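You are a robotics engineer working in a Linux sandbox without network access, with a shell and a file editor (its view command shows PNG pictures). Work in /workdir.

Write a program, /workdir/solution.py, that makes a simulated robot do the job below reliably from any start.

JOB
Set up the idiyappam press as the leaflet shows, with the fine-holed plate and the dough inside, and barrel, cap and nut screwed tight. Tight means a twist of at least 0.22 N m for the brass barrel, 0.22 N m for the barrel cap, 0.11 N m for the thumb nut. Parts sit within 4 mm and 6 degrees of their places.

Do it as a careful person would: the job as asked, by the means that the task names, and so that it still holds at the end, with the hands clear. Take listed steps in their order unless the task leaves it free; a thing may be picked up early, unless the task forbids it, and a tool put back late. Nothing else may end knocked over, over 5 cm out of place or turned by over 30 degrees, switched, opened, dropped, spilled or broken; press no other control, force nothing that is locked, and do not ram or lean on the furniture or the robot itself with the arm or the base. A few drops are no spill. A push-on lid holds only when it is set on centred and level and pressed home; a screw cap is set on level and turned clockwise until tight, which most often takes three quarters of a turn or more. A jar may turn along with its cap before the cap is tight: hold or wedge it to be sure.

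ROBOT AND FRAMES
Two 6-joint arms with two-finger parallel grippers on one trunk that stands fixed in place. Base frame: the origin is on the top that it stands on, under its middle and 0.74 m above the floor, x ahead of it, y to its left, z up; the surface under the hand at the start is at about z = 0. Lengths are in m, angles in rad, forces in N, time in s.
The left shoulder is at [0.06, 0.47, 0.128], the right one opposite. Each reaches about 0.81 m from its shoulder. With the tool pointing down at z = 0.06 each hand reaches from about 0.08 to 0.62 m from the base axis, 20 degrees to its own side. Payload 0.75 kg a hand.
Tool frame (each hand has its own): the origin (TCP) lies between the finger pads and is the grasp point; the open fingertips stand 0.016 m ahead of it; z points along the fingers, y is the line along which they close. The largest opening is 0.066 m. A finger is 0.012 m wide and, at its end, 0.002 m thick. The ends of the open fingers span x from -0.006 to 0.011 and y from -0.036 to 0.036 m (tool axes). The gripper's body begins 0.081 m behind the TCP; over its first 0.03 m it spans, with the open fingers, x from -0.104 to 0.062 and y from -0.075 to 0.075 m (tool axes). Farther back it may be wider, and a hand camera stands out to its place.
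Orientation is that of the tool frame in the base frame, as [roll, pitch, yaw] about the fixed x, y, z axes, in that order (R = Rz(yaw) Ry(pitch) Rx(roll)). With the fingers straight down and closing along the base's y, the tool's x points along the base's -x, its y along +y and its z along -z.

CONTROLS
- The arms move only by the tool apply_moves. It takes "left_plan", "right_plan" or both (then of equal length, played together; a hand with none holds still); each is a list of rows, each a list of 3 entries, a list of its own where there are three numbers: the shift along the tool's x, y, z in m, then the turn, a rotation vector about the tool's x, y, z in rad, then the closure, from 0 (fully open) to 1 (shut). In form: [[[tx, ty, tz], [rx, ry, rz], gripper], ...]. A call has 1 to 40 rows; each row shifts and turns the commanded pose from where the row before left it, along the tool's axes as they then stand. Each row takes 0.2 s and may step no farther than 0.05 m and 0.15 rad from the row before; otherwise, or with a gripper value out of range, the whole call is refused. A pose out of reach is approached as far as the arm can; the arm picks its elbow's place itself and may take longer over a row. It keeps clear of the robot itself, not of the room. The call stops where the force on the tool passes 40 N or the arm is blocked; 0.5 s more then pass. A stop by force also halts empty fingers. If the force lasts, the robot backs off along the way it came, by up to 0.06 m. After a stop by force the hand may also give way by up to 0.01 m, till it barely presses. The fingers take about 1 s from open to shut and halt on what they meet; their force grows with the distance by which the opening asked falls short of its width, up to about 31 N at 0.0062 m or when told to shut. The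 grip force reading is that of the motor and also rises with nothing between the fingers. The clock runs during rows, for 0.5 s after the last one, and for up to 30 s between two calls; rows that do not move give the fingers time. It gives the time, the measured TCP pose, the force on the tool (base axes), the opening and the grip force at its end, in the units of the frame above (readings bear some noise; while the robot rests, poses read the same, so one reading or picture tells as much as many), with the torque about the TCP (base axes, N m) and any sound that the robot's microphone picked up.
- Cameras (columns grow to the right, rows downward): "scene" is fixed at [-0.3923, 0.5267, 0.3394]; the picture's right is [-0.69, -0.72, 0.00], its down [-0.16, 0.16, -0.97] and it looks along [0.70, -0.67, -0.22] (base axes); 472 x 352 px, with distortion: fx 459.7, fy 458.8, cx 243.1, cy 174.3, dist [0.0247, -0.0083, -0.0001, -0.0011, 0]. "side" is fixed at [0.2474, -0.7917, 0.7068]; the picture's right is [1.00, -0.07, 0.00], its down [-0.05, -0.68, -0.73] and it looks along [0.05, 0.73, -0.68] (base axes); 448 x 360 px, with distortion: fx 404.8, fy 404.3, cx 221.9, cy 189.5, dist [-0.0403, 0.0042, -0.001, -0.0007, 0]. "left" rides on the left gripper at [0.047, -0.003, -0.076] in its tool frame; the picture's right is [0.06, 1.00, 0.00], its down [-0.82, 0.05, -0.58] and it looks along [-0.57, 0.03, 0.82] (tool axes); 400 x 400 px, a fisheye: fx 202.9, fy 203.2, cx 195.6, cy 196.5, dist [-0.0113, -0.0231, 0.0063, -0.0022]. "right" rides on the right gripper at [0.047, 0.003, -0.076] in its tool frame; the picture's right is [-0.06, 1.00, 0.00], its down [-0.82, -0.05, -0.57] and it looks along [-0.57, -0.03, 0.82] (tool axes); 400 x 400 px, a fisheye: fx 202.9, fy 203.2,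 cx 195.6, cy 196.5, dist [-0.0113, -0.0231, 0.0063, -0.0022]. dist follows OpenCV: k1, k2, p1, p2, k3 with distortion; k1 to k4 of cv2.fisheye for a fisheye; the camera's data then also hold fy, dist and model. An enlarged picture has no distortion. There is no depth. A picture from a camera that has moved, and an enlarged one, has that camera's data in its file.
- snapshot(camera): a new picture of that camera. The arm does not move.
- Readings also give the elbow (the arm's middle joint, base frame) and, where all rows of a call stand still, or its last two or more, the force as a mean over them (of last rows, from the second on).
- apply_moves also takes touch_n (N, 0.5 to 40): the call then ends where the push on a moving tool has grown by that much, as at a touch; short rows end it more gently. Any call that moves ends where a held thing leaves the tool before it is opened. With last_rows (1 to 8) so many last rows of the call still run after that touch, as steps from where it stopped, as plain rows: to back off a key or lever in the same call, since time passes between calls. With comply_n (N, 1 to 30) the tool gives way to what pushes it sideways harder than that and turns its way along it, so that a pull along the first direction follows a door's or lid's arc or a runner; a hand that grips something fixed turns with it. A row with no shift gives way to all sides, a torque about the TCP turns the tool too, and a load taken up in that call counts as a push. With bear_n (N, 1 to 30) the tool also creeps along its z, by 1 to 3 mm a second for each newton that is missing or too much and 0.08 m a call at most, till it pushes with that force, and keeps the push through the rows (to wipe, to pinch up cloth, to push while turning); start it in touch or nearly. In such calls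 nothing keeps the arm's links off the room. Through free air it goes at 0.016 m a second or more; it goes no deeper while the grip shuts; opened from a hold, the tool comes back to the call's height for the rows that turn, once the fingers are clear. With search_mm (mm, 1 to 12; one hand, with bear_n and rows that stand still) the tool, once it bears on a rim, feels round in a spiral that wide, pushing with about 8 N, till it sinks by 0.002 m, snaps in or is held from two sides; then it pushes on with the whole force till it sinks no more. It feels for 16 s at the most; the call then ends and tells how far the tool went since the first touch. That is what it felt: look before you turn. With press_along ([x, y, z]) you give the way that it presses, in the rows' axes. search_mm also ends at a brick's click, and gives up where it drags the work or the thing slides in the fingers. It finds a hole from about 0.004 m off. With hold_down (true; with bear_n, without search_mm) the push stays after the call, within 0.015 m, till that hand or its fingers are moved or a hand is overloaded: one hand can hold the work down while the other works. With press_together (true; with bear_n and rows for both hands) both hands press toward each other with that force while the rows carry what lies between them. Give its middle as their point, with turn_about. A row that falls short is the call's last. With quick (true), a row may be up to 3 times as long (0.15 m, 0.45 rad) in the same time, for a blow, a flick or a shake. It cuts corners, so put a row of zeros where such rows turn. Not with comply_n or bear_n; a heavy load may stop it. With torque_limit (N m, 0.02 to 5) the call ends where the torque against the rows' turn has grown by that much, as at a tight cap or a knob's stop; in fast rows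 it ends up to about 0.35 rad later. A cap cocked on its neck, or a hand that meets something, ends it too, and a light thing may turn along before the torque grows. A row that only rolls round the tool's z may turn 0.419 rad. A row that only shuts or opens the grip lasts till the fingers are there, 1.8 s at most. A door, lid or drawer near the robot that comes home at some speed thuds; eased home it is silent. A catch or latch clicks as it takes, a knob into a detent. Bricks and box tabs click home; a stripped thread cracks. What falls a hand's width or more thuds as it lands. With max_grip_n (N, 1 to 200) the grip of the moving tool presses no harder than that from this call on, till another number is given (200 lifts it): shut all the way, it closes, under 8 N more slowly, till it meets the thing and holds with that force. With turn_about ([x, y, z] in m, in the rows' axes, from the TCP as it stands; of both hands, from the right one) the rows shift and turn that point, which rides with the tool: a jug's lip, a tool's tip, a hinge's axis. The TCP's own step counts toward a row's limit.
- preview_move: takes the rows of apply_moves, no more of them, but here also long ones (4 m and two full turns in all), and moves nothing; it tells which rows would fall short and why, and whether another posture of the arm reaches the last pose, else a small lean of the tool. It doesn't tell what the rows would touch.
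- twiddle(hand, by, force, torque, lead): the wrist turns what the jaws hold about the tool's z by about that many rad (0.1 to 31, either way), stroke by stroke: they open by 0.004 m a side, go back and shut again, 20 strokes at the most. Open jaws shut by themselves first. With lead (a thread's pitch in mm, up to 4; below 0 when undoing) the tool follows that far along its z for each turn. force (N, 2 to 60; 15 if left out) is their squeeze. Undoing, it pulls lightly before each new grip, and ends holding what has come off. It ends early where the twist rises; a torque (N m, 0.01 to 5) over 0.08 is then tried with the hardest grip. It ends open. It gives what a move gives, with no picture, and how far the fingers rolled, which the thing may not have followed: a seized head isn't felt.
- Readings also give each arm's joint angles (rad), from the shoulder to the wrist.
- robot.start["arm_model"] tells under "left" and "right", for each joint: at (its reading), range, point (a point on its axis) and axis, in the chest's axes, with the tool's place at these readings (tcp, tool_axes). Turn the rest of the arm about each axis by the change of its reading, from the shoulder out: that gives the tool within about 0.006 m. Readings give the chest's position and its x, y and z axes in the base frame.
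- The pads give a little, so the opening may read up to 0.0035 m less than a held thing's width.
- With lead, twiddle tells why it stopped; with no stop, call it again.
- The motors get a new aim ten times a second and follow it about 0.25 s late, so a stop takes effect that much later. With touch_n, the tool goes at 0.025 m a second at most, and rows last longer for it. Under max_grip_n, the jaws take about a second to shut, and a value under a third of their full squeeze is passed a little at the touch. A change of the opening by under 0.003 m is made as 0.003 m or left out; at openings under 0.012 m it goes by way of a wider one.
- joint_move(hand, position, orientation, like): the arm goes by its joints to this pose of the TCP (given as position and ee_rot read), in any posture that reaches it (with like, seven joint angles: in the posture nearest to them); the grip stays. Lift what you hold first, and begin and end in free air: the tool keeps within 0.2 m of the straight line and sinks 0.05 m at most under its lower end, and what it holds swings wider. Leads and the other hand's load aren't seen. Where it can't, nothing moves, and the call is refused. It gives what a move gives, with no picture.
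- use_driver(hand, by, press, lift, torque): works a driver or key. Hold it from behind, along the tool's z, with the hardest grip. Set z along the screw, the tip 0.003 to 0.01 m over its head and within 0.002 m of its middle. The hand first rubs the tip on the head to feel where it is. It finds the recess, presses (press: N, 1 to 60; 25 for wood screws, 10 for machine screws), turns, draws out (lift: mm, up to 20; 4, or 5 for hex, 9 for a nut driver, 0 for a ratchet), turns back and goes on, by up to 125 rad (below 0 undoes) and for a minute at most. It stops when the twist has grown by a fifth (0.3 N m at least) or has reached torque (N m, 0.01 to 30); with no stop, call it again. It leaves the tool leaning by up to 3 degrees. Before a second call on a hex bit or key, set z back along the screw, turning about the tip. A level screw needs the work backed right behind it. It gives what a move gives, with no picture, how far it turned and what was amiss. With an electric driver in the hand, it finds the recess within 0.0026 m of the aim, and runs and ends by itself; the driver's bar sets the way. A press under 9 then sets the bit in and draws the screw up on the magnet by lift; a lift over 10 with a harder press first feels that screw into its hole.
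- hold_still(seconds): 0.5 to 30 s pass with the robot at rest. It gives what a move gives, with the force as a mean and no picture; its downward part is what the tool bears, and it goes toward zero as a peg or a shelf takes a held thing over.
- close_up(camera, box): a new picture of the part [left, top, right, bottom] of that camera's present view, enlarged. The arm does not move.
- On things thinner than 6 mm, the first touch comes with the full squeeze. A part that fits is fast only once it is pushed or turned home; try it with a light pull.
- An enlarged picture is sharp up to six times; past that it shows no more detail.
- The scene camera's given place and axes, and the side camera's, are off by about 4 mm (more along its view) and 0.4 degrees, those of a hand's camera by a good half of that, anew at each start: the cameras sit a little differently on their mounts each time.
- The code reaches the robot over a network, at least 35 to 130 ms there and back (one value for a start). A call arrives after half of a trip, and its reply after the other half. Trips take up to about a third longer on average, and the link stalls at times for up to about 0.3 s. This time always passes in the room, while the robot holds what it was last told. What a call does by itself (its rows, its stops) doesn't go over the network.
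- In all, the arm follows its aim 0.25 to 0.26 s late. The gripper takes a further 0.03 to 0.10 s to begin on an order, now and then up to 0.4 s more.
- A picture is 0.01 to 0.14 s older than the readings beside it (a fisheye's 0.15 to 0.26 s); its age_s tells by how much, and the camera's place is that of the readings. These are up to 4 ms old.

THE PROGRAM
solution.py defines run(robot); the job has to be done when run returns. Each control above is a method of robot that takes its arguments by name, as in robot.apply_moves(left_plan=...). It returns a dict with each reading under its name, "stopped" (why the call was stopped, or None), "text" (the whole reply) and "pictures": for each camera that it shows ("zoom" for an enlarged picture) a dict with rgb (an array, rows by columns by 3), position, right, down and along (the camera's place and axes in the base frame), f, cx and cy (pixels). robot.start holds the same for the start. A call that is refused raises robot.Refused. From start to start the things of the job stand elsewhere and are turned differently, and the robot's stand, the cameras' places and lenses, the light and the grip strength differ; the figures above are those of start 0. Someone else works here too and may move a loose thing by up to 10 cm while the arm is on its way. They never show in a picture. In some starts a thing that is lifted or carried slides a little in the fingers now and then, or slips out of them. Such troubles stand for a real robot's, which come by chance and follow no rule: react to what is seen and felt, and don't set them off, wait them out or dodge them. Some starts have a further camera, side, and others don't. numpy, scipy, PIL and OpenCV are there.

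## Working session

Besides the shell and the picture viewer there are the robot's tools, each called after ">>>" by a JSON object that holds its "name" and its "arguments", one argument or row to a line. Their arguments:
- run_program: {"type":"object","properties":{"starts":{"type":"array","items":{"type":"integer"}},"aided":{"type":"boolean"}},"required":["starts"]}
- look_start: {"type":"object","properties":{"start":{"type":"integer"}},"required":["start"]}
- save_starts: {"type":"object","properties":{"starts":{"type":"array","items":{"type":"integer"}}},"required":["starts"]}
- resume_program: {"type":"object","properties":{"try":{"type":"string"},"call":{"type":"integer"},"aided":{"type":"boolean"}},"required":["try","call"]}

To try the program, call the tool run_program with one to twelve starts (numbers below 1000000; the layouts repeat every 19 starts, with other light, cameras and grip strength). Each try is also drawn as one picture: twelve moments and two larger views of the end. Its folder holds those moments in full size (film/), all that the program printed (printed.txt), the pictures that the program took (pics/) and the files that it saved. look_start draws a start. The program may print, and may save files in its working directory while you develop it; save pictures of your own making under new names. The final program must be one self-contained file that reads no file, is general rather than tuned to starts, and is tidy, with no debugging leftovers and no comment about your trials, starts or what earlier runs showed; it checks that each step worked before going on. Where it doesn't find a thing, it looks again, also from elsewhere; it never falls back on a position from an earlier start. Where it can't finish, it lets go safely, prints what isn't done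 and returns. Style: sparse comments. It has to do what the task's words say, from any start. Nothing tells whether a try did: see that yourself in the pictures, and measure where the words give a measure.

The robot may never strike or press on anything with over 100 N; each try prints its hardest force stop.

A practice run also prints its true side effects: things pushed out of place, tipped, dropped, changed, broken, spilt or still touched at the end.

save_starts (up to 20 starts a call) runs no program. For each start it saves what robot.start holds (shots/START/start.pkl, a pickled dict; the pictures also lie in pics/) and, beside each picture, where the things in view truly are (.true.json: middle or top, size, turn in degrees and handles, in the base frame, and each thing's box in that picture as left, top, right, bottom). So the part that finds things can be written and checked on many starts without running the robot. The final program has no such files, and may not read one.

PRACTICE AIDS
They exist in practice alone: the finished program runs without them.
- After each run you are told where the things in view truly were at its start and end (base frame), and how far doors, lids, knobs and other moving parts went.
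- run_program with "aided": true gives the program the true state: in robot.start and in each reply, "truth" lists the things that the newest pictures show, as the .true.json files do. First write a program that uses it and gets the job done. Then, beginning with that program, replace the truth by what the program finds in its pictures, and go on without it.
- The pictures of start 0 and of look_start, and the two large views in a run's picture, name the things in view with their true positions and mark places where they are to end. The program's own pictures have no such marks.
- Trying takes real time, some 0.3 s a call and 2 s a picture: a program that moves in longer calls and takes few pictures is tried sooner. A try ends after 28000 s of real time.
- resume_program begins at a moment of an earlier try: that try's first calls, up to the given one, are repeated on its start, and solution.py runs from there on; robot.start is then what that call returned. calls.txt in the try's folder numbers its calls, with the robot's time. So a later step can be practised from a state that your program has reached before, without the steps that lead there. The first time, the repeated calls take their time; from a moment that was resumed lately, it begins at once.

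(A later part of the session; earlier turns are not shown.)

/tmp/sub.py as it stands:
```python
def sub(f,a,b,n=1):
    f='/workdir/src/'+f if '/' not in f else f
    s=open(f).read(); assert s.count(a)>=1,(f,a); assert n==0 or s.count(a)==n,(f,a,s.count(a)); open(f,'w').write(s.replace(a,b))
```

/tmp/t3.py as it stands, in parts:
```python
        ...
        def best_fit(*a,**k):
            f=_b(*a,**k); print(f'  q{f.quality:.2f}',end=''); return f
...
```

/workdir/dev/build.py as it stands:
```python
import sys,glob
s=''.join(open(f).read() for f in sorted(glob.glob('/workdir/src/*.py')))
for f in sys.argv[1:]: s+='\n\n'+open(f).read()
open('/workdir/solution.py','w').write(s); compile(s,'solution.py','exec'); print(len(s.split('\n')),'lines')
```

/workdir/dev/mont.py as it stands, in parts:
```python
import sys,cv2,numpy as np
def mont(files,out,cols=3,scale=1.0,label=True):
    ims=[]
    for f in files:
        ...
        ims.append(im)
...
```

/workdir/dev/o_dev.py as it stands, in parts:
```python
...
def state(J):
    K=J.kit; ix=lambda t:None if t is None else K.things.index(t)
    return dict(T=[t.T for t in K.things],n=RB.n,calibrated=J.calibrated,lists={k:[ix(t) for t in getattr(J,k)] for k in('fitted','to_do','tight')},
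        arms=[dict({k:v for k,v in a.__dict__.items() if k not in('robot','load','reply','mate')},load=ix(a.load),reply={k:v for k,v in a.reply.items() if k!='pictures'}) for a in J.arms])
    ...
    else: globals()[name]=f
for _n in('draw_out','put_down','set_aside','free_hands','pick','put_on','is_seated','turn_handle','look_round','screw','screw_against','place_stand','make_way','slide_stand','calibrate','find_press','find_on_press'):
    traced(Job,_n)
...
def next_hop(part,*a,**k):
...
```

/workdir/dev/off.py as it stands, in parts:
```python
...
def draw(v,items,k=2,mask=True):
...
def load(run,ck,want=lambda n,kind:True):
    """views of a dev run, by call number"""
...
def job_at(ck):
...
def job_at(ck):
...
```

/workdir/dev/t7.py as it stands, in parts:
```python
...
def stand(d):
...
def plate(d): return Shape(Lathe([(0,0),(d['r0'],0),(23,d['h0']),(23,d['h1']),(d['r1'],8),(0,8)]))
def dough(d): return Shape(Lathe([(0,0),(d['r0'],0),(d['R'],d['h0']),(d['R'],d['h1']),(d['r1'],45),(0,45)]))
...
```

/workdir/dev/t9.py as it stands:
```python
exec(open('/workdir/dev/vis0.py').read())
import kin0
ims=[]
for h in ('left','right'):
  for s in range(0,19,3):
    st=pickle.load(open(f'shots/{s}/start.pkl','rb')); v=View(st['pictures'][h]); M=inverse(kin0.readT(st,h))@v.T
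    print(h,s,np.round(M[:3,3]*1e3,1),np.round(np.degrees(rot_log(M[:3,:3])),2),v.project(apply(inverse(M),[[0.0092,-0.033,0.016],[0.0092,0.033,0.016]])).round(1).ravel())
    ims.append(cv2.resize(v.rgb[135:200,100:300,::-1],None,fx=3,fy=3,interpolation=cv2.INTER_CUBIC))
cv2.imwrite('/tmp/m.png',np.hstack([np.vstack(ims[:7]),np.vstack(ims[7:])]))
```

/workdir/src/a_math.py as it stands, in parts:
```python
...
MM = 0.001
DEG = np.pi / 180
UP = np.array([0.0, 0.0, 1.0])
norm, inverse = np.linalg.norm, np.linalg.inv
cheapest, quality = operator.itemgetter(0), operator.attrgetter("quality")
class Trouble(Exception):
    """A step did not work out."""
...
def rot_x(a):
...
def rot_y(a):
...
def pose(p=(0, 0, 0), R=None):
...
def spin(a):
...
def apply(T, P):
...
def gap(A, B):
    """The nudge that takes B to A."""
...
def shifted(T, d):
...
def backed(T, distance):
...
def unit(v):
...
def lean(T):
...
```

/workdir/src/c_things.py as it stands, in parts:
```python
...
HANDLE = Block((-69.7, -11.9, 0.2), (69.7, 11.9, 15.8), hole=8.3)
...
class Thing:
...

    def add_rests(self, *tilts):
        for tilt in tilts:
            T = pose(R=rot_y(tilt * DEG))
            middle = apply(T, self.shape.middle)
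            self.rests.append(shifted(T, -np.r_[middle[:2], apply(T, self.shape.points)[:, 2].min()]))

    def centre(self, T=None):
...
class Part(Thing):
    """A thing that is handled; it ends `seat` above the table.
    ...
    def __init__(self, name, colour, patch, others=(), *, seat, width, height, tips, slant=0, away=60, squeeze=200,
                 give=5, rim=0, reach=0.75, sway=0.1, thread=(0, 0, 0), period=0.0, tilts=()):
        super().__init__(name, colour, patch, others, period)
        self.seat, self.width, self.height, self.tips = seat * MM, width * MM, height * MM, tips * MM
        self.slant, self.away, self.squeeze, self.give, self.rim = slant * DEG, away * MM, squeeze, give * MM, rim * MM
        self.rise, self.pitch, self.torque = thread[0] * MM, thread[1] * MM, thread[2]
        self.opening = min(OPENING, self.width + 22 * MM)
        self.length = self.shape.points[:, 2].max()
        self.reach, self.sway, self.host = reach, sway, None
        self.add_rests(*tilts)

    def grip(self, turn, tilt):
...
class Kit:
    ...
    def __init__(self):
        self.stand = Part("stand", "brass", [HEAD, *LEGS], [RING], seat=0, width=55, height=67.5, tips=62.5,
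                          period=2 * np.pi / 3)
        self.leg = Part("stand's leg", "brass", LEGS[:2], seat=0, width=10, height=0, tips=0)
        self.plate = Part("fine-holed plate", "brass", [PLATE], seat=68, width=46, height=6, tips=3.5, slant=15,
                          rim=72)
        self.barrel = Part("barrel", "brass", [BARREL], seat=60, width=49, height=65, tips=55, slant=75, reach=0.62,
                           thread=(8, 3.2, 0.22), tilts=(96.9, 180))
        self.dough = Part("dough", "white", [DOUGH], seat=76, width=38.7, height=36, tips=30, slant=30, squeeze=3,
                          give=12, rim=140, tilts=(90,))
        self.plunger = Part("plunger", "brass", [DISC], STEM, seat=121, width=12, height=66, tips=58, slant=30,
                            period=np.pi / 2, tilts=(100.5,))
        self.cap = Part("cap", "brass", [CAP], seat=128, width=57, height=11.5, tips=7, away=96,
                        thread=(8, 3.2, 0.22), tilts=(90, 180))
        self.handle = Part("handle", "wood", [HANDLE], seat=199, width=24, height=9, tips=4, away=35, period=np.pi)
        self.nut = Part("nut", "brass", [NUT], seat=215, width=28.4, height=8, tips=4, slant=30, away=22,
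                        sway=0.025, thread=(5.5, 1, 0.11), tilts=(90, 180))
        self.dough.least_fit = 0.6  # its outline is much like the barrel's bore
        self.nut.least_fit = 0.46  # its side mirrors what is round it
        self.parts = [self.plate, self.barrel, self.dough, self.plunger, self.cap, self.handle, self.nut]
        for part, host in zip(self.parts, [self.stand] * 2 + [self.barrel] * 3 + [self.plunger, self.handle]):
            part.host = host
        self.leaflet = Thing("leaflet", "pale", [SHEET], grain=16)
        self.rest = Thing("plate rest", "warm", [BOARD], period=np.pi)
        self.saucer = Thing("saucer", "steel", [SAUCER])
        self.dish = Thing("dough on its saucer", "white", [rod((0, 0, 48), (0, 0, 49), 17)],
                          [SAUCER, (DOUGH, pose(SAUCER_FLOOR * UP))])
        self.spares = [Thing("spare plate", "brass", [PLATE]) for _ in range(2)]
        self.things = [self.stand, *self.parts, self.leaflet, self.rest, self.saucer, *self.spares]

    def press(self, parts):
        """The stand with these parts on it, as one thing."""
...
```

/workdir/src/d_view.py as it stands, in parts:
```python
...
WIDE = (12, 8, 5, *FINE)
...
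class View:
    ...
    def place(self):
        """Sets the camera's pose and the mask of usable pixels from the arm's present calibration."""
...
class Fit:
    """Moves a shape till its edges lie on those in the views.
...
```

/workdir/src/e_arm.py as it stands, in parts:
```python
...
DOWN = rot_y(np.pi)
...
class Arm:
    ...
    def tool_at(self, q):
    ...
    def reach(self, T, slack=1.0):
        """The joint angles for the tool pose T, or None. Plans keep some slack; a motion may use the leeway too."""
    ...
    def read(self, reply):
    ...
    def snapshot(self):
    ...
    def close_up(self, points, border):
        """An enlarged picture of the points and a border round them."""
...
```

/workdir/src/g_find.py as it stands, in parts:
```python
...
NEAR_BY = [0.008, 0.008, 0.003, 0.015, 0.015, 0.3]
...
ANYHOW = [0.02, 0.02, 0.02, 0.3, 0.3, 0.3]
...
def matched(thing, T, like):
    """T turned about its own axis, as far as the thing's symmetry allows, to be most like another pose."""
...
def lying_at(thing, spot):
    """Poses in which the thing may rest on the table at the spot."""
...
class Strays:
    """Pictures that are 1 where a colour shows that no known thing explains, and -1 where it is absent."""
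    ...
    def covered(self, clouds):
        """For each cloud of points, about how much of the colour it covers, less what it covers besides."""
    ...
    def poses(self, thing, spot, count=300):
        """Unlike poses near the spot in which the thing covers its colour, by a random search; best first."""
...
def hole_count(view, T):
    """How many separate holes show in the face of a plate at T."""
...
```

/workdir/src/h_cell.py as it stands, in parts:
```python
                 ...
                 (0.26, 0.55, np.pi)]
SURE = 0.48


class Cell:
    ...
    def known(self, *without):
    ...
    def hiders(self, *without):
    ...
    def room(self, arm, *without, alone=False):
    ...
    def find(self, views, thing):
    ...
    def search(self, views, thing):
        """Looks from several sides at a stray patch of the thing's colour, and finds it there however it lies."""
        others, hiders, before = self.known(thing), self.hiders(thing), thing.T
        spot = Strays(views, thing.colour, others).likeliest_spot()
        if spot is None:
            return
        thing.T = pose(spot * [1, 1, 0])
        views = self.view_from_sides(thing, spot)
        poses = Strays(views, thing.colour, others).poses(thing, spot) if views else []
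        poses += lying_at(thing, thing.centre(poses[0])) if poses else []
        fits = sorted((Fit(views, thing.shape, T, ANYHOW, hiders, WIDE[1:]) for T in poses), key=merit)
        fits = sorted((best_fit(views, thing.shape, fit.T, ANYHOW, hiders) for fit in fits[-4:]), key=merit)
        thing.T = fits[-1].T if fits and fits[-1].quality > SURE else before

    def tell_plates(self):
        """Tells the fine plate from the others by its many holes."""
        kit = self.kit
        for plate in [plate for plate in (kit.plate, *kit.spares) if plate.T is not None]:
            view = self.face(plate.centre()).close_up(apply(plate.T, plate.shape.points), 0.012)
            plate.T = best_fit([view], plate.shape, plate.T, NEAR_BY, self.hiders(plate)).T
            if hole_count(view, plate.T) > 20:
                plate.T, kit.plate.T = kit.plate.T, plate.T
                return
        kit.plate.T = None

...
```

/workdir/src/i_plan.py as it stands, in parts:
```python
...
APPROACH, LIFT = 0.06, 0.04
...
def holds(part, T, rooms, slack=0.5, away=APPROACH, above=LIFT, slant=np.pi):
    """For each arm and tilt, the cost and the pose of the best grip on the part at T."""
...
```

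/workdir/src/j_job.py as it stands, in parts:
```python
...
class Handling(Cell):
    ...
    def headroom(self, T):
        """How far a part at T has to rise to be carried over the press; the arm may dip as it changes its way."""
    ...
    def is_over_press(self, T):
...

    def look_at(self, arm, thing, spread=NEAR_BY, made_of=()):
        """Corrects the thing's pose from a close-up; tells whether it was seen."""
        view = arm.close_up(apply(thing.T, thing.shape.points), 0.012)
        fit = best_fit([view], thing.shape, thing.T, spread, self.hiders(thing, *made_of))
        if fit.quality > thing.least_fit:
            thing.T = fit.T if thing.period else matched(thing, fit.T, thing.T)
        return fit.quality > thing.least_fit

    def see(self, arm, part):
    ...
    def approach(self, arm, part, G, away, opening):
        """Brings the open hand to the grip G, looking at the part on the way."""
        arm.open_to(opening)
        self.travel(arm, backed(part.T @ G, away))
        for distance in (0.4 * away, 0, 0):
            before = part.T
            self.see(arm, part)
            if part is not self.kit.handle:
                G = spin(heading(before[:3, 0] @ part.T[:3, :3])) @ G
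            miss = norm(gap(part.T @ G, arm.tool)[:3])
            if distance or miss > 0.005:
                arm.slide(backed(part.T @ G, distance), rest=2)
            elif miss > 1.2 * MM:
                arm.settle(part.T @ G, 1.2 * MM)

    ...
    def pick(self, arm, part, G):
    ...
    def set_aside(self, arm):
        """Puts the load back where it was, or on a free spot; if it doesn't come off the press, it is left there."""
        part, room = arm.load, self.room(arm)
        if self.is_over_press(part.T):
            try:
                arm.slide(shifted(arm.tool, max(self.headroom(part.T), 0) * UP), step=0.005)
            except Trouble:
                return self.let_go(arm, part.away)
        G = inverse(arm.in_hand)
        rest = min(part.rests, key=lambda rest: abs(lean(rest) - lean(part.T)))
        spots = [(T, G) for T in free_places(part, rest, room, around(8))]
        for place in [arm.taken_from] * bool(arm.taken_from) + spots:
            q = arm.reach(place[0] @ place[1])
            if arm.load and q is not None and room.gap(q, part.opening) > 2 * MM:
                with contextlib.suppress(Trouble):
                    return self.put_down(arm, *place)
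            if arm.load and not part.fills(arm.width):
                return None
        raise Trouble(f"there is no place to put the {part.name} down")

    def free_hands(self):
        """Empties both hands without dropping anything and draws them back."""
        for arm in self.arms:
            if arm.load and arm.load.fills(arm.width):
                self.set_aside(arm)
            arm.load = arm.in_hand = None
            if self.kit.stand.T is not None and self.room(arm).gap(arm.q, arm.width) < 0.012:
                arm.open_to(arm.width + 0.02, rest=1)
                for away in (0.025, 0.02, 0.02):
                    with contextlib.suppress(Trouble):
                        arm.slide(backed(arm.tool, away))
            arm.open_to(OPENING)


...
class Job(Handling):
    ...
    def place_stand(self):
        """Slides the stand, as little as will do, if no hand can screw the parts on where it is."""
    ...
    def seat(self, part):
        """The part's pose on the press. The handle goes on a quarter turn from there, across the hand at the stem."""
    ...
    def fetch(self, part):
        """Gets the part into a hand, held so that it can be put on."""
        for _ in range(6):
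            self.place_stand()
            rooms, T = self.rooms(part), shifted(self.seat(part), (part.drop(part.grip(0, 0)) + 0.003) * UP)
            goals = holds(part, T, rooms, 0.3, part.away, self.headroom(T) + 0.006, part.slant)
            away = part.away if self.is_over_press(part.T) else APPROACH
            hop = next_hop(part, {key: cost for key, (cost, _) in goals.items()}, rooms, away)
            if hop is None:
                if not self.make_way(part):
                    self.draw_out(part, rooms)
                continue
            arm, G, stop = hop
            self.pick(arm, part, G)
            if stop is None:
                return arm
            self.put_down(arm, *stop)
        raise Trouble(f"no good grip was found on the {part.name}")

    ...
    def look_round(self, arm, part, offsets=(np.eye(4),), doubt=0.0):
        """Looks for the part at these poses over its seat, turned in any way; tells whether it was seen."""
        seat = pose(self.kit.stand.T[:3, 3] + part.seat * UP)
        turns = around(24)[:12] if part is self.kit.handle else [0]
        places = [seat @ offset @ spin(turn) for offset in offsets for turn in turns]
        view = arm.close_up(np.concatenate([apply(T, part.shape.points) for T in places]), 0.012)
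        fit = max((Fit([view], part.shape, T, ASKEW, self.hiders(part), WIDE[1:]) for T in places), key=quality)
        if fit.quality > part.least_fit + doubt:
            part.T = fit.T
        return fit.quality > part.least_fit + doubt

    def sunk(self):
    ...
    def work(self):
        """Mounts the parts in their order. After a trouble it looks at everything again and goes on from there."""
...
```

```bash
cd /workdir; cat /tmp/sub.py; cat > /tmp/e1.py <<'EOF'
exec(open('/tmp/sub.py').read())
sub('c_things.py','''    def add_rests(self, *tilts):
        for tilt in tilts:
            T = pose(R=rot_y(tilt * DEG))
            middle = apply(T, self.shape.middle)
            self.rests.append(shifted(T, -np.r_[middle[:2], apply(T, self.shape.points)[:, 2].min()]))
''','''    def resting(self, R):
        """The pose in which the thing, turned by R, touches the table."""
        return pose(-np.r_[(R @ self.shape.middle)[:2], (self.shape.points @ R[2]).min()], R)
''')
sub('c_things.py','''        self.add_rests(*tilts)
''','''        self.rests += [self.resting(rot_y(tilt * DEG)) for tilt in tilts]
''')
sub('c_things.py','''        self.dough.least_fit = 0.6 ''','''        self.handle.rests.append(self.handle.resting(rot_x(np.pi / 2)))
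        self.handle_on_edge = Part("handle", "wood", [(HANDLE, self.handle.rests[1])], seat=0, width=16, height=20,
                                   tips=16.5, period=np.pi)
        self.handle_on_edge.rests, self.handle_on_edge.opening = [self.handle_on_edge.resting(rot_x(0.82))], 0.03
        self.dough.least_fit = 0.6 ''')
sub('j_job.py','''            if part is not self.kit.handle:
                G = spin(''','''            if part.period != np.pi:
                G = spin(''')
sub('j_job.py','''            q = arm.reach(place[0] @ place[1])
            if arm.load and q is not None and room.gap(q, part.opening) > 2 * MM:
''','''            qs = [arm.reach(backed(place[0] @ place[1], away)) for away in (0, APPROACH)]
            if arm.load and all(q is not None and room.gap(q, part.opening) > 2 * MM for q in qs):
''')
sub('j_job.py','''    def free_hands(self):
''','''    def lay_handle_flat(self):
        """Lifts the handle off its narrow side and lets it go aslant, to tip over; tells whether a hand could."""
        handle, bar = self.kit.handle, self.kit.handle_on_edge
        bar.T = handle.T @ spin(np.pi * (handle.T[2, 1] < 0)) @ inverse(handle.rests[1])
        options = [(cost, arm, G) for (arm, _), (cost, G) in holds(bar, bar.T, self.rooms(handle), slant=0.6).items()]
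        if options:
            (_, arm, G), handle.T = min(options, key=cheapest), None
            self.pick(arm, bar, G)
            self.set_aside(arm)
            if not self.find([arm.close_up(apply(bar.T, bar.shape.points), 0.03)], handle):
                raise Trouble("the handle is not seen where it was laid")
        return bool(options)

    def free_hands(self):
''')
sub('j_job.py','''            self.place_stand()
            rooms, T =''','''            self.place_stand()
            if part is self.kit.handle and abs(part.T[2, 1]) > 0.8 and self.lay_handle_flat():
                continue
            rooms, T =''')
EOF
python3 /tmp/e1.py
python3 - <<'EOF'
import re
p='/workdir/dev/o_dev.py'; s=open(p).read()
s=s.replace("ix=lambda t:None if t is None else K.things.index(t)","ix=lambda t:K.things.index(t) if t in K.things else None")
s=s.replace("for _n in('draw_out',","for _n in('lay_handle_flat','draw_out',")
open(p,'w').write(s)
EOF
grep -n "joint_move\|snapshot" runs/085_start205/calls.txt | awk -F: '$1>330 && $1<372' | head; sed -n '345,362p' runs/085_start205/calls.txt; grep -n "def rot_x" -A3 src/a_math.py
```

```text
def sub(f,a,b,n=1):
    f='/workdir/src/'+f if '/' not in f else f
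    s=open(f).read(); assert s.count(a)>=1,(f,a); assert n==0 or s.count(a)==n,(f,a,s.count(a)); open(f,'w').write(s.replace(a,b))
367:367 536.2 s joint_move
345 496.8 s apply_moves
346 498.1 s apply_moves
347 506.5 s apply_moves
348 507.3 s apply_moves
349 508.2 s apply_moves
350 509.2 s apply_moves
351 512.5 s apply_moves
352 512.6 s close_up
353 513.5 s apply_moves
354 514.3 s apply_moves
355 515.0 s apply_moves
356 516.4 s apply_moves
357 524.7 s apply_moves
358 525.5 s apply_moves
359 526.5 s apply_moves
360 527.4 s apply_moves
361 530.8 s apply_moves
362 530.8 s close_up
30:def rot_x(a):
31-    c, s = np.cos(a), np.sin(a)
32-    return np.array([[1, 0, 0], [0, c, -s], [0, s, c]])
33-
```

```bash
cd /workdir; sed -n '385,420p' runs/085_start205/calls.txt | tr '\n' ';'; echo; grep -n snapshot runs/085_start205/calls.txt | sed -n '9,10p'
```

```text
385 557.8 s apply_moves;386 557.9 s close_up;387 559.3 s apply_moves;388 559.4 s close_up;389 561.0 s apply_moves;390 562.5 s apply_moves;391 562.6 s close_up;392 564.9 s apply_moves;393 565.7 s apply_moves;394 567.0 s apply_moves;395 567.8 s joint_move;396 568.8 s apply_moves;397 569.7 s apply_moves;398 570.7 s apply_moves;399 572.0 s apply_moves;400 576.2 s apply_moves;401 577.0 s joint_move;402 578.7 s apply_moves;403 578.8 s snapshot;404 581.2 s apply_moves;405 581.2 s snapshot;406 588.0 s apply_moves;407 588.1 s snapshot;408 590.3 s apply_moves;409 590.3 s snapshot;410 597.1 s apply_moves;411 598.9 s apply_moves;412 599.0 s snapshot;413 601.4 s apply_moves;414 601.4 s snapshot;415 608.2 s apply_moves;416 608.3 s snapshot;417 610.5 s apply_moves;418 610.5 s snapshot;419 615.8 s apply_moves;420 615.9 s close_up;
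403:403 578.8 s snapshot
405:405 581.2 s snapshot
```

```bash
cd /workdir; cat > dev/o_t.py <<'EOF'
def go(J):
    K=J.kit
    if RB.start['time_s']>500:
        K.stand.T=pose((0.185,-0.03,0))
        J.fitted=list(K.parts[:5]); J.to_do=list(K.parts[5:]); J.tight=[K.barrel,K.cap]
        for p in J.fitted: p.T=K.stand.T@pose(p.seat*UP)
        J.to_do=[K.handle]
    else:
        J.to_do=[K.plate]
    J.work(); print([p.name for p in J.to_do])
def run(robot,_run=run):
    robot.start['pictures']={s:robot.snapshot(camera=s)['pictures'][s] for s in ('left','right')}
    _run(robot)
EOF
python3 dev/build.py dev/o_dev.py dev/o_t.py
```

```text
2274 lines
```

>>> {"name": "resume_program", "arguments": {
  "try": "085_start206",
  "call": 100,
  "aided": true
}}

```text
start 206: the program ran to its end; ended at 440 s after 104 calls; force stops 0; side effects: none; picture: runs/086_start206/film.png
truly, at the start (base frame, m): press stand middle [0.326, -0.054, 0.036], turned 3.0 degrees; fine-holed plate middle [0.446, 0.208, 0.026], turned -81.0 degrees; dough roll middle [0.246, 0.287, 0.027], turned -100.0 degrees; brass plunger middle [0.393, -0.31, 0.053], turned 36.0 degrees; cross handle middle [0.118, -0.108, 0.008], turned -78.0 degrees; brass barrel middle [0.25, 0.134, 0.029], turned 35.0 degrees; barrel cap middle [0.253, -0.395, 0.012], turned 25.0 degrees; thumb nut middle [0.403, -0.181, 0.01], turned -147.0 degrees; slotted plate middle [0.459, 0.129, 0.026], turned -51.0 degrees; plate rest middle [0.446, 0.208, 0.011], turned -81.0 degrees; leaflet middle [0.612, -0.13, 0.133], turned -90.0 degrees; star plate middle [0.433, 0.287, 0.026], turned -81.0 degrees; steel saucer middle [0.246, 0.287, 0.006], turned -100.0 degrees
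truly, at the end (base frame, m): press stand middle [0.318, -0.068, 0.036], turned 3.0 degrees; fine-holed plate middle [0.417, 0.113, 0.023], turned -60.0 degrees; dough roll middle [0.246, 0.287, 0.027], turned -100.0 degrees; brass plunger middle [0.393, -0.31, 0.053], turned 36.0 degrees; cross handle middle [0.118, -0.108, 0.008], turned -78.0 degrees; brass barrel middle [0.25, 0.134, 0.029], turned 35.0 degrees; barrel cap middle [0.253, -0.395, 0.012], turned 25.0 degrees; thumb nut middle [0.403, -0.181, 0.01], turned -147.0 degrees; steel saucer middle [0.246, 0.287, 0.006], turned -100.0 degrees; star plate middle [0.433, 0.286, 0.026], turned -81.0 degrees; plate rest middle [0.446, 0.208, 0.011], turned -81.0 degrees
[]
```

>>> {"name": "resume_program", "arguments": {
  "try": "085_start205",
  "call": 399,
  "aided": true
}}

```text
start 205: the program ran to its end; ended at 1105 s after 270 calls; force stops 0; side effects: none; picture: runs/087_start205/film.png
truly, at the start (base frame, m): press stand middle [0.186, -0.031, 0.036], turned 105.0 degrees; fine-holed plate middle [0.292, 0.232, 0.026], turned -105.0 degrees; dough roll middle [0.102, 0.309, 0.027], turned -110.0 degrees; brass plunger middle [0.185, -0.215, 0.053], turned 26.0 degrees; cross handle middle [0.258, -0.302, 0.008], turned 99.0 degrees; brass barrel middle [0.125, 0.122, 0.029], turned -6.0 degrees; barrel cap middle [0.08, -0.259, 0.012], turned -73.0 degrees; thumb nut middle [-0.006, -0.356, 0.01], turned 56.0 degrees; steel canister middle [0.54, 0.57, 0.068], turned -76.0 degrees; star plate middle [0.313, 0.309, 0.026], turned -105.0 degrees; plate rest middle [0.292, 0.232, 0.011], turned -105.0 degrees; slotted plate middle [0.272, 0.154, 0.026], turned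 -75.0 degrees; steel saucer middle [0.102, 0.309, 0.006], turned -110.0 degrees; leaflet middle [0.494, -0.085, 0.133], turned -92.0 degrees
truly, at the end (base frame, m): press stand middle [0.186, -0.031, 0.036], turned 105.0 degrees; fine-holed plate middle [0.186, -0.031, 0.072], turned -60.0 degrees; dough roll middle [0.185, -0.03, 0.099], turned -25.0 degrees; brass plunger middle [0.186, -0.03, 0.173], turned -28.0 degrees; cross handle middle [0.297, -0.295, 0.012], turned 105.0 degrees; brass barrel middle [0.186, -0.031, 0.1], turned -135.0 degrees; barrel cap middle [0.186, -0.031, 0.14], turned -44.0 degrees; thumb nut middle [-0.006, -0.356, 0.01], turned 56.0 degrees; star plate middle [0.313, 0.309, 0.026], turned -105.0 degrees; steel canister middle [0.54, 0.57, 0.068], turned -76.0 degrees; plate rest middle [0.292, 0.232, 0.011], turned -105.0 degrees; steel saucer middle [0.102, 0.309, 0.006], turned -110.0 degrees; slotted plate middle [0.272, 0.154, 0.026], turned -75.0 degrees
Trouble: the sights of the stand do not agree.
Trouble: the sights of the stand do not agree.
Trouble: the sights of the stand do not agree.
Trouble: the sights of the stand do not agree.
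Trouble: the sights of the stand do not agree.
['handle']
```

```bash
cd /workdir; cut -c1-230 runs/086_start206/log.txt | tail -42; ls runs/086_start206 | tr '\n' ' '; grep calibrate runs/087_start205/log.txt | head -3; cat /tmp/t9.py
```

```text
   0  181  == recover: ck_0
   0  181  recover fine-ho
   0  181   free_hands
   2  183   take_stock None
  23  221    find_press (.,.,.,.)
  23  221    -> find_press True 
  23  221    calibrate
  56  295    -> calibrate True 
  79  369    find_press (.,.,.,.)
  79  369    -> find_press True 
  79  369    search (.,.,.,.) fine-ho
  89  414     spot [0.42 0.12 0.01] views 4
  89  414     == viewed from 79: ck_89
  89  414     fit fine-ho q0.28 d [  3.1   9.9 -13.4   1.7   3.    0.2] at [432.7 133.6  -8.7] L3.1 err [ 15.6  20.4 -27.7]
  89  414     fit fine-ho q0.15 d [ 0.2  0.9 -1.1 -6.6  3.   1.7] at [433.4 134.4  17.1] L49.2 err [15.7 18.5 -3.3]
  89  414     fit fine-ho q0.18 d [-0.7  2.1 -4.4 -1.6  5.1  2.1] at [432.6 117.7  10.3] L34.1 err [14.2  2.9 -9.4]
  89  414    -> search  fine-ho NONE None true [0.417, 0.113, 0.023] yaw -60.0 tilt 90
  91  421    fit spare p q0.70 d [ 0.5  0.6  0.2  0.1 -0.1  0. ] at [457.3 132.9  22.2] L0.2 
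  91  421    hole_count . [457 133 22]L0
  91  421    -> hole_count 0 
  93  424    fit spare p q0.82 d [ 0.2 -0.1  1.3 -0.  -0.  -0. ] at [429.1 290.2  23.3] L0.0 
  93  424    hole_count . [429 290 23]L0
  93  424    -> hole_count 0 
  93  424   -> take_stock  stand [0 2 0] fine-ho NONE barrel [-3  0  0] dough [-4  1  0] plunger [1 4 0] cap [3 1 0] handle [ 0 -1  0] nut [ 2  3 -1] leaflet [ 1  7 -1] plate r [-4  3 -5] saucer [-5  1 -1] spare p [457 133  26] sp
  93  424   find_on_press fine-ho
  95  432    look_round right fine-ho ([0 0 0]L0,[0 0 8]L0,[ 0 0 16]L0,[5 0 3]L13) 0.0800
  96  432    -> look_round True 
  96  432    is_seated right fine-ho 0.0000
  97  432     fit stand q0.74 d [ 0.8 -1.3 -0.2  0.   0.   1.2] at [318.8 -66.9  -0.2] L0.0 err [0.9 1.1 0.3]
  98  432     fit fine-ho q0.60 d [-0.  -3.2  3.2  0.5  0.2  0. ] at [318.8 -70.1  71. ] L0.5 err [ -98.2 -183.2   52. ]
  99  432     fit fine-ho q0.56 d [ 0.4 -2.5  0.1  0.   0.   0. ] at [319.2 -69.4  67.8] L0.0 err [ -97.8 -182.4   48.8]
  99  432    -> is_seated True 
  99  432  == mount fine-holed plate: ck_99
  99  432  mount fine-ho
  99  432  -> mount  true [0.417, 0.113, 0.023] yaw -60.0 tilt 90
  99  432  free_hands
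calls.txt ck_0.pkl ck_89.pkl ck_99.pkl film film.png log.pkl log.txt pics printed.txt solution.py v0089.jpg v0091.jpg v0093.jpg v0097.jpg v0098.jpg v0099.jpg   24  614    calibrate
  57  680    -> calibrate False 
  76  718    calibrate
exec(open('/workdir/dev/off.py').read())
import re
old=Strays.covered
def new(self, clouds):
    middles = clouds.mean(1, keepdims=True)
    spread = (clouds - middles).transpose(0, 2, 1) @ (clouds - middles)
    facing = np.linalg.det(spread)[:, None, None] * inverse(spread)
    total = 0
    for view, picture in zip(self.views, self.pictures):
        share = view.sample(picture, view.project(clouds.reshape(-1, 3))).reshape(len(clouds), -1).mean(1)
        way = unit(middles - view.eye)
        total += share * np.sqrt((way @ facing * way).sum((1, 2)))
    return total
cases=[]
for f in sorted(glob.glob('/workdir/runs/0[5-8]*/log.txt')):
    run=f.split('/')[-2]; txt=open(f).read()
    for m in re.finditer(r'spot \[(.*?)\] views (\d+)\n.*viewed from (\d+): ck_(\d+)\n(?:.*fit.*\n)*.*-> search +(\S+).* true \[(.*?)\] yaw (\S+) tilt (\d+)',txt):
        if int(m.group(2))>0: cases.append((run,np.array(m.group(1).split(),float),int(m.group(3)),int(m.group(4)),m.group(5),np.array(m.group(6).split(','),float),int(m.group(8))))
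seen=set()
for run,spot,n0,ck,name,c,tilt in cases[int(sys.argv[1])::2]:
    key=(run[4:],name,tuple(c))
    if key in seen or norm(spot[:2]-c[:2])>0.08: continue
    seen.add(key)
    try:
        V,K,A,log=load(run,f'{run}/ck_{ck}.pkl',lambda c,k:k=='close_up' and n0<c<=ck); V=list(V.values())
        J=job_at(f'{run}/ck_{ck}.pkl'); K=J.kit; h=next(p for p in K.parts if p.name.startswith(name))
    except Exception as e: continue
    spot=np.r_[apply(h.T,h.patch.middle)[:2],spot[2]]; out=f'{run} {ck} {name:7s} tilt {tilt:3d}'
    P=Strays(V,h.colour,J.known(h)).poses(h,spot); H=J.hiders(h)
    P+=lying_at(h,h.centre(P[0]))
    fits=sorted((Fit(V,h.shape,T,ANYHOW,H,WIDE[1:]) for T in P),key=merit)
    fits=sorted((best_fit(V,h.shape,f.T,ANYHOW,H) for f in fits[-4:]),key=merit)
    f=fits[-1]; e=norm(h.centre(f.T)-c)*1e3
    print('BAD' if e>7 or abs(lean(f.T)/DEG-tilt)>4 or f.quality<0.6 else 'ok',out,f'q{f.quality:.2f} e{e:3.0f} L{lean(f.T)/DEG:3.0f}',flush=True)
```

```bash
cd /workdir; cat > /tmp/t10.py <<'EOF'
exec(open('/workdir/dev/off.py').read())
run='086_start206'; ck=89; n0=79
V,K,A,log=load(run,f'{run}/ck_{ck}.pkl',lambda c,k:k=='close_up' and n0<c<=ck); V=list(V.values())
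J=job_at(f'{run}/ck_{ck}.pkl'); K=J.kit; h=K.plate
spot=np.array([0.42,0.12,0.008])
S=Strays(V,h.colour,J.known(h)); P=S.poses(h,spot)
for T in P: print((h.centre(T)*1e3).round(),lean(T)/DEG, S.covered(apply(T,h.patch.points[::3])[None]))
ims=[draw(v,[(h.shape,P[0])]+[(t.shape,t.T) for t in (K.rest,*K.spares)],1) for v in V]+[cv2.cvtColor(((p+1)*127).astype(np.uint8),cv2.COLOR_GRAY2BGR) for p in S.pictures]
mont(ims,'/tmp/m.png',4,0.7)
EOF
python3 /tmp/t10.py
```

```text
[432. 118.  16.] 34.062674579059845 [0.]
[427. 128.  21.] 53.14203652387356 [0.]
```

View /tmp/m.png

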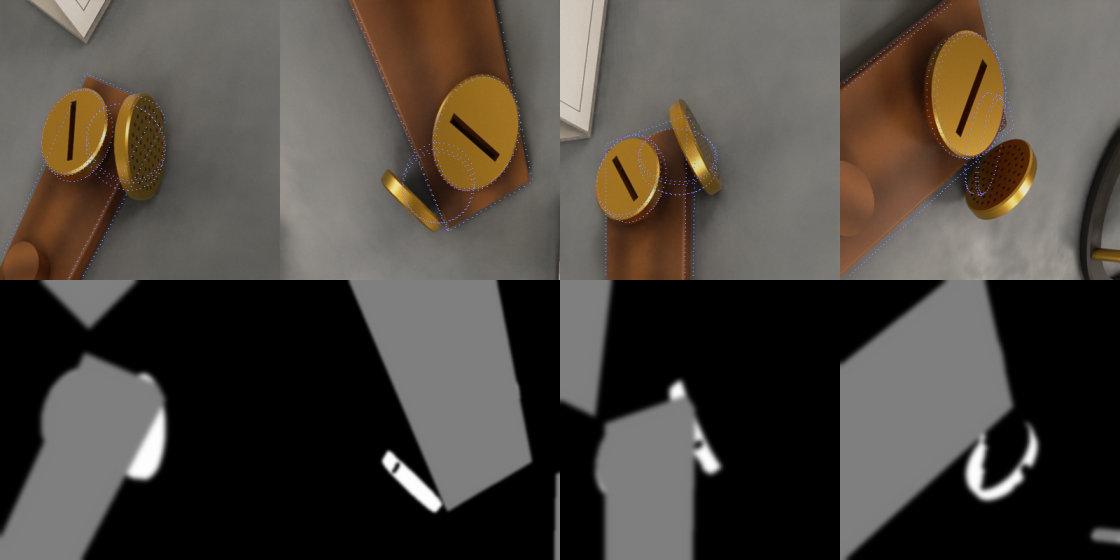

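```bash
cd /workdir; cat > /tmp/e2.py <<'EOF'
exec(open('/tmp/sub.py').read())
sub('c_things.py','''                          rim=72)''','''                          rim=72, tilts=(90,))''')
sub('h_cell.py','''        poses = Strays(views, thing.colour, others).poses(thing, spot) if views else []
        poses += lying_at(thing, thing.centre(poses[0])) if poses else []
''','''        poses = Strays(views, thing.colour, others).poses(thing, spot) if views else []
        poses += [T for middle in (spot, *map(thing.centre, poses[:1])) for T in lying_at(thing, middle)]
''')
EOF
python3 /tmp/e2.py
cat > /tmp/t10.py <<'EOF'
exec(open('/workdir/dev/off.py').read())
run='086_start206'; ck=89; n0=79
V,K,A,log=load(run,f'{run}/ck_{ck}.pkl',lambda c,k:k=='close_up' and n0<c<=ck); V=list(V.values())
J=job_at(f'{run}/ck_{ck}.pkl'); K=J.kit; h=K.plate
spot=np.array([*h.T[:2,3],0.008]); print(spot)
S=Strays(V,h.colour,J.known(h)); P=S.poses(h,spot); H=J.hiders(h)
P+=[T for middle in (spot, *map(h.centre, P[:1])) for T in lying_at(h, middle)]
t=time.time()
fits=sorted((Fit(V,h.shape,T,ANYHOW,H,WIDE[1:]) for T in P),key=merit)
for f in fits[-8:]: print(f.quality.round(2),(h.centre(f.T)*1e3).round(),lean(f.T)/DEG)
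fits=sorted((best_fit(V,h.shape,f.T,ANYHOW,H) for f in fits[-4:]),key=merit)
f=fits[-1]; print(f.quality.round(2),(h.centre(f.T)*1e3).round(),lean(f.T)/DEG,time.time()-t)
for v in V: g=best_fit([v],h.shape,f.T,NEAR_BY,H); print(g.quality,gap(g.T,f.T)[:3]*1e3)
ims=[draw(v,[(h.shape,f.T)],1) for v in V]
mont(ims,'/tmp/m.png',4,0.7)
h.T=f.T
for a in J.arms: a.q=a.reach(pose((0.3,-0.5*a.sign,0.25),DOWN)); a.tool=a.tool_at(a.q)
rooms=J.rooms(h); T=shifted(J.seat(h),0.003*UP)
goals = holds(h, T, rooms, 0.3, h.away, J.headroom(T) + 0.006, h.slant)
print([(a.side,round(t/DEG),round(c,1)) for (a,t),(c,G) in holds(h,h.T,rooms).items()])
hop = next_hop(h, {key: cost for key, (cost, _) in goals.items()}, rooms, APPROACH); print(hop and (hop[0].side,hop[1],hop[2]))
EOF
python3 /tmp/t10.py
```

```text
[0.42 0.12 0.01]
0.19 [420. 119.  20.] 88.38866298894139
0.19 [420. 119.  19.] 91.70796677845101
0.22 [432. 112.  15.] 84.96279824860045
0.23 [421. 118.  21.] 84.82934674903353
0.23 [421. 118.  21.] 95.25402361255577
0.23 [433. 113.  13.] 91.93377202159299
0.51 [416. 116.  22.] 89.76596523091007
0.51 [416. 116.  22.] 90.24779675667698
0.51 [416. 116.  22.] 90.25941537137957 5.970025062561035
0.780248369040808 [-0.88 -0.87  1.52]
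0.5704773019993977 [-0.92 -0.02 -1.97]
0.6415742757261331 [ 0.83  0.24 -0.84]
0.8177385056149133 [0.11 0.52 0.47]
[('left', -90, np.float64(0.6)), ('left', 90, np.float64(0.6)), ('left', -75, np.float64(0.9)), ('left', 75, np.float64(0.9)), ('left', 105, np.float64(1.2)), ('left', -105, np.float64(1.1)), ('left', -60, np.float64(1.5)), ('left', 60, np.float64(1.4)), ('left', 120, np.float64(1.8)), ('left', -120, np.float64(1.7)), ('left', 130, np.float64(2.4)), ('left', 45, np.float64(2.2)), ('left', -135, np.float64(2.6)), ('left', 40, np.float64(2.2)), ('left', -140, np.float64(4.0)), ('right', 45, np.float64(2.5)), ('right', 40, np.float64(2.4))]
('right', array([[ 0.77,  0.  ,  0.64, -0.01],
       [ 0.  , -1.  ,  0.  , -0.  ],
       [ 0.64,  0.  , -0.77,  0.01],
       [ 0.  ,  0.  ,  0.  ,  1.  ]]), (array([[ 1.  ,  0.  ,  0.  ,  0.33],
       [ 0.  ,  1.  ,  0.  , -0.21],
       [ 0.  ,  0.  ,  1.  ,  0.  ],
       [ 0.  ,  0.  ,  0.  ,  1.  ]]), array([[ 0.66, -0.5 ,  0.56, -0.01],
       [-0.38, -0.87, -0.32,  0.01],
       [ 0.64,  0.  , -0.77,  0.01],
       [ 0.  ,  0.  ,  0.  ,  1.  ]])))
```

```bash
cd /workdir; cat /tmp/sl.py | head -30; python3 /tmp/sl.py 2>&1 | tail -50 | cut -c1-200
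```

```text
import pickle,glob,re,numpy as np
for f in sorted(glob.glob('/workdir/runs/0[4-7]*/ck_0.pkl')):
    d=f[:-9]
    try: L=pickle.load(open(d+'/log.pkl','rb'))
    except: continue
    txt=open(d+'/log.txt').read(); out=[]
    for i,(n,k,r) in enumerate(L):
        if r.get('stopped') and 'left the tool' in str(r['stopped']):
            side='left' if 'left_plan' in k else 'right'; p=np.array(r[side+'_position'])
            part=[m.group(2).rstrip(':') for m in re.finditer(r'^ *(\d+) +\d+ +== mount (\S+)',txt,re.M) if int(m.group(1))<=r['call']][-1]
            nm={'fine-holed':'fine-holed plate','barrel':'brass barrel','cap':'barrel cap','plunger':'brass plunger','nut':'thumb nut','handle':'cross handle','dough':'dough roll'}[part]
            T={}
            for _,_,r2 in L[i+1:i+30]:
                for t in r2.get('truth') or []: T[t['name']]=t
            if nm in T and 'press stand' in T:
                s=np.array(T['press stand']['centre']); c=np.array(T[nm]['centre'])
                out.append(f"{part}: at r{np.hypot(*(p-s)[:2])*1e3:.0f} z{p[2]*1e3:.0f} -> r{np.hypot(*(c-s)[:2])*1e3:.0f} z{c[2]*1e3:.0f} t{T[nm]['tilt']}")
            else: out.append(part+' ?')
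    if out: print(d[14:],' | '.join(out))
042_start18 fine-holed: at r11 z120 -> r343 z26 t0
042_start5 fine-holed: at r11 z116 -> r290 z26 t0 | fine-holed: at r12 z111 -> r287 z26 t0 | fine-holed: at r12 z113 -> r284 z26 t0 | fine-holed: at r11 z114 -> r282 z26 t0 | fine-holed: at r11 z112 -
048_start40 nut: at r185 z271 -> r219 z10 t0
048_start44 fine-holed: at r137 z148 -> r122 z15 t31
048_start49 nut: at r176 z60 -> r215 z10 t180
048_start50 barrel: at r197 z147 -> r125 z29 t97
048_start54 barrel: at r39 z129 -> r0 z100 t0
048_start55 fine-holed: at r251 z149 -> r252 z26 t0 | cap: at r456 z63 -> r467 z12 t0
069_start27 barrel: at r170 z149 -> r187 z29 t97
069_start33 barrel: at r529 z67 -> r533 z29 t97 | dough: at r159 z190 -> r126 z19 t90 | nut: at r371 z63 -> r392 z10 t180
069_start39 barrel: at r353 z163 -> r464 z29 t97 | cap: at r487 z159 -> r514 z12 t0
069_start48 plunger: at r153 z193 -> r147 z12 t100
076_start35 fine-holed: at r302 z78 -> r306 z26 t0
076_start57 fine-holed: at r18 z158 -> r30 z4 t0
076_start64 fine-holed: at r129 z146 -> r106 z4 t0
076_start71 handle: at r425 z148 -> r396 z8 t180
076_start80 handle: at r279 z58 -> r274 z8 t0
```

```bash
cd /workdir; cat > /tmp/t11.py <<'EOF'
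exec(open('/workdir/dev/off.py').read())
import re
out=[]
for f in sorted(glob.glob('/workdir/runs/08[2346]*/log.txt')):
    run=f.split('/')[-2]; txt=open(f).read()
    for m in re.finditer(r' (\d+) +\d+ +fit fine-ho q(\S+) .* at \[(.*?)\] L.*\n.*-> is_seated True',txt):
        c=int(m.group(1)); cks=sorted(int(x.split('_')[-1][:-4]) for x in glob.glob(f'/workdir/runs/{run}/ck_*.pkl')); ck=min(k for k in cks if k>=c)
        V,K,A,log=load(run,f'{run}/ck_{ck}.pkl',lambda n,k:n==c); v=V[c]; T=pose(np.array(m.group(3).split(),float)*MM)
        d=unit(v.eye-T[:3,3]); out.append(f'{run[4:]} q{m.group(2)} n{hole_count(v,T)} el{np.arcsin(d[2])/DEG:.0f}')
print('; '.join(out))
EOF
python3 /tmp/t11.py
```

```text
start114 q0.77 n61 el61; start115 q0.78 n61 el75; start116 q0.81 n61 el60; start117 q0.76 n61 el74; start125 q0.78 n61 el73; start126 q0.78 n61 el60; start127 q0.80 n61 el75; start128 q0.77 n61 el74; start129 q0.70 n61 el89; start130 q0.74 n61 el60; start131 q0.77 n61 el75; start132 q0.78 n61 el74; start118 q0.72 n61 el73; start119 q0.79 n61 el75; start120 q0.79 n61 el87; start121 q0.72 n61 el88; start122 q0.68 n61 el75; start123 q0.77 n61 el74; start124 q0.81 n61 el62; start134 q0.71 n61 el73; start136 q0.78 n61 el60; start144 q0.77 n61 el74; start147 q0.73 n61 el75; start151 q0.74 n61 el74; start206 q0.56 n1 el72
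```

```bash
cd /workdir; cat > /tmp/e3.py <<'EOF'
exec(open('/tmp/sub.py').read())
sub('j_job.py','''    def look_at(self, arm, thing, spread=NEAR_BY, made_of=()):
''','''    def is_seen(self, view, thing, fit, doubt=0.0):
        """Whether a fit is to be believed; the stand's empty head has the plate's outline, but not its holes."""
        if thing is self.kit.plate and self.is_over_press(fit.T) and hole_count(view, fit.T) < MANY_HOLES:
            return False
        return fit.quality > thing.least_fit + doubt

    def look_at(self, arm, thing, spread=NEAR_BY, made_of=()):
''')
sub('j_job.py','''        if fit.quality > thing.least_fit:
            thing.T = fit.T if thing.period else matched(thing, fit.T, thing.T)
        return fit.quality > thing.least_fit
''','''        if not self.is_seen(view, thing, fit):
            return False
        thing.T = fit.T if thing.period else matched(thing, fit.T, thing.T)
        return True
''')
sub('j_job.py','''        if fit.quality > part.least_fit + doubt:
            part.T = fit.T
        return fit.quality > part.least_fit + doubt
''','''        if not self.is_seen(view, part, fit, doubt):
            return False
        part.T = fit.T
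        return True
''')
sub('h_cell.py','''SURE = 0.48
''','''SURE, MANY_HOLES = 0.48, 20
''')
sub('h_cell.py','hole_count(view, plate.T) > 20','hole_count(view, plate.T) >= MANY_HOLES')
EOF
python3 /tmp/e3.py
cat > /tmp/t9.py <<'EOF'
exec(open('/workdir/dev/off.py').read())
import re
cases=[]
for f in sorted(glob.glob('/workdir/runs/*/log.txt')):
    run=f.split('/')[-2]; txt=open(f).read()
    if int(run[:3])<50: continue
    for m in re.finditer(r'spot \[(.*?)\] views (\d+)\n.*viewed from (\d+): ck_(\d+)\n(?:.*fit.*\n)*.*-> search +(\S+).* true \[(.*?)\] yaw (\S+) tilt (\d+)',txt):
        if int(m.group(2))>0: cases.append((run,np.array(m.group(1).split(),float),int(m.group(3)),int(m.group(4)),m.group(5),np.array(m.group(6).split(','),float),int(m.group(8))))
seen=set()
for run,spot,n0,ck,name,c,tilt in cases[int(sys.argv[1])::2]:
    key=(run[4:],name,tuple(c))
    if key in seen: continue
    seen.add(key)
    try:
        V,K,A,log=load(run,f'{run}/ck_{ck}.pkl',lambda c,k:k=='close_up' and n0<c<=ck); V=list(V.values())
        J=job_at(f'{run}/ck_{ck}.pkl'); K=J.kit; h=next(p for p in K.parts if p.name.startswith(name))
    except Exception as e: continue
    spot=np.r_[h.T[:2,3],spot[2]]; out=f'{run} {name:7s} t{tilt:3d}'
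    P=Strays(V,h.colour,J.known(h)).poses(h,spot); H=J.hiders(h)
    P+=[T for middle in (spot, *map(h.centre, P[:1])) for T in lying_at(h, middle)]
    fits=sorted((Fit(V,h.shape,T,ANYHOW,H,WIDE[1:]) for T in P),key=merit)
    fits=sorted((best_fit(V,h.shape,f.T,ANYHOW,H) for f in fits[-4:]),key=merit)
    f=fits[-1]; e=norm(h.centre(f.T)-c)*1e3
    one=np.mean([Fit([v],h.shape,f.T,[0.002]*3+[0.02]*3,H).quality for v in V])
    print('BAD' if e>7 else 'ok',out,f'q{f.quality:.2f} one{one:.2f} e{e:3.0f} L{lean(f.T)/DEG:3.0f}',flush=True)
EOF
(OMP_NUM_THREADS=1 timeout 550 python3 /tmp/t9.py 0 > /tmp/a0.txt 2>&1 &  OMP_NUM_THREADS=1 timeout 550 python3 /tmp/t9.py 1 > /tmp/a1.txt 2>&1; wait); cat /tmp/a0.txt /tmp/a1.txt | sort | awk '{q=$0; sub(/.* q/,"",q); if ($1=="BAD" || q+0<0.66) print}'; cat /tmp/a?.txt | wc -l
```

```text
BAD 053_start44 fine-ho t 31 q0.70 one0.71 e 41 L 26
BAD 055_start62 handle  t  0 q0.70 one0.74 e 12 L  4
BAD 069_start43 cap     t  0 q0.72 one0.75 e 11 L  0
BAD 076_start71 handle  t180 q0.75 one0.76 e  7 L  1
BAD 080_start81 handle  t  0 q0.71 one0.78 e 10 L  4
BAD 080_start86 dough   t 90 q0.12 one0.06 e 13 L 82
BAD 080_start86 dough   t 90 q0.14 one0.08 e 21 L 91
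BAD 084_start119 handle  t  0 q0.74 one0.80 e 10 L  3
BAD 084_start147 handle  t  0 q0.79 one0.79 e  7 L  0
ok 069_start48 plunger t100 q0.64 one0.65 e  2 L100
ok 080_start66 cap     t  0 q0.62 one0.72 e  5 L  0
ok 082_start86 nut     t 90 q0.63 one0.62 e  2 L 90
ok 082_start86 nut     t 90 q0.64 one0.63 e  3 L 90
ok 086_start206 fine-ho t 90 q0.51 one0.70 e  3 L 90
54
```

```bash
cd /workdir; cat > /tmp/e4.py <<'EOF'
exec(open('/tmp/sub.py').read())
sub('h_cell.py','thing.T = fits[-1].T if fits and fits[-1].quality > SURE else before','thing.T = fits[-1].T if fits[-1].quality > 0.4 else before')
EOF
python3 /tmp/e4.py
cat > dev/o_t.py <<'EOF'
def go(J):
    K=J.kit
    if RB.start['time_s']>500:
        K.stand.T=pose((0.185,-0.03,0))
        J.fitted=list(K.parts[:5]); J.to_do=list(K.parts[5:]); J.tight=[K.barrel,K.cap]
        for p in J.fitted: p.T=K.stand.T@pose(p.seat*UP)
        J.to_do=[K.handle]
        cal=J.calibrate
        def c():
            old=K.stand.shape,K.stand.patch; P=K.press([K.barrel,K.cap]); K.stand.shape,K.stand.patch=P.shape,P.patch
            try: return cal() or True
            finally: K.stand.shape,K.stand.patch=old
        J.calibrate=c
    else:
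        J.to_do=[K.plate]
    J.work(); print([p.name for p in J.to_do])
def run(robot,_run=run):
    robot.start['pictures']={s:robot.snapshot(camera=s)['pictures'][s] for s in ('left','right')}
    _run(robot)
EOF
python3 dev/build.py dev/o_dev.py dev/o_t.py
```

```text
2288 lines
```

>>> {"name": "resume_program", "arguments": {
  "try": "085_start205",
  "call": 399,
  "aided": true
}}

```text
start 205: the program ran to its end; ended at 769 s after 115 calls; force stops 0; side effects: none; picture: runs/088_start205/film.png
truly, at the start (base frame, m): press stand middle [0.186, -0.031, 0.036], turned 105.0 degrees; fine-holed plate middle [0.292, 0.232, 0.026], turned -105.0 degrees; dough roll middle [0.102, 0.309, 0.027], turned -110.0 degrees; brass plunger middle [0.185, -0.215, 0.053], turned 26.0 degrees; cross handle middle [0.258, -0.302, 0.008], turned 99.0 degrees; brass barrel middle [0.125, 0.122, 0.029], turned -6.0 degrees; barrel cap middle [0.08, -0.259, 0.012], turned -73.0 degrees; thumb nut middle [-0.006, -0.356, 0.01], turned 56.0 degrees; steel canister middle [0.54, 0.57, 0.068], turned -76.0 degrees; star plate middle [0.313, 0.309, 0.026], turned -105.0 degrees; plate rest middle [0.292, 0.232, 0.011], turned -105.0 degrees; slotted plate middle [0.272, 0.154, 0.026], turned -75.0 degrees; steel saucer middle [0.102, 0.309, 0.006], turned -110.0 degrees; leaflet middle [0.494, -0.085, 0.133], turned -92.0 degrees
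truly, at the end (base frame, m): press stand middle [0.186, -0.031, 0.036], turned 105.0 degrees; brass plunger middle [0.187, -0.031, 0.172], turned 48.0 degrees; cross handle middle [0.187, -0.03, 0.205], turned 140.0 degrees; brass barrel middle [0.186, -0.031, 0.1], turned -135.0 degrees; barrel cap middle [0.186, -0.031, 0.14], turned -44.0 degrees; thumb nut middle [-0.006, -0.356, 0.01], turned 56.0 degrees; star plate middle [0.313, 0.309, 0.026], turned -105.0 degrees; steel canister middle [0.54, 0.57, 0.068], turned -76.0 degrees; plate rest middle [0.292, 0.232, 0.011], turned -105.0 degrees; steel saucer middle [0.102, 0.309, 0.006], turned -110.0 degrees; slotted plate middle [0.272, 0.154, 0.026], turned -75.0 degrees
[]
```

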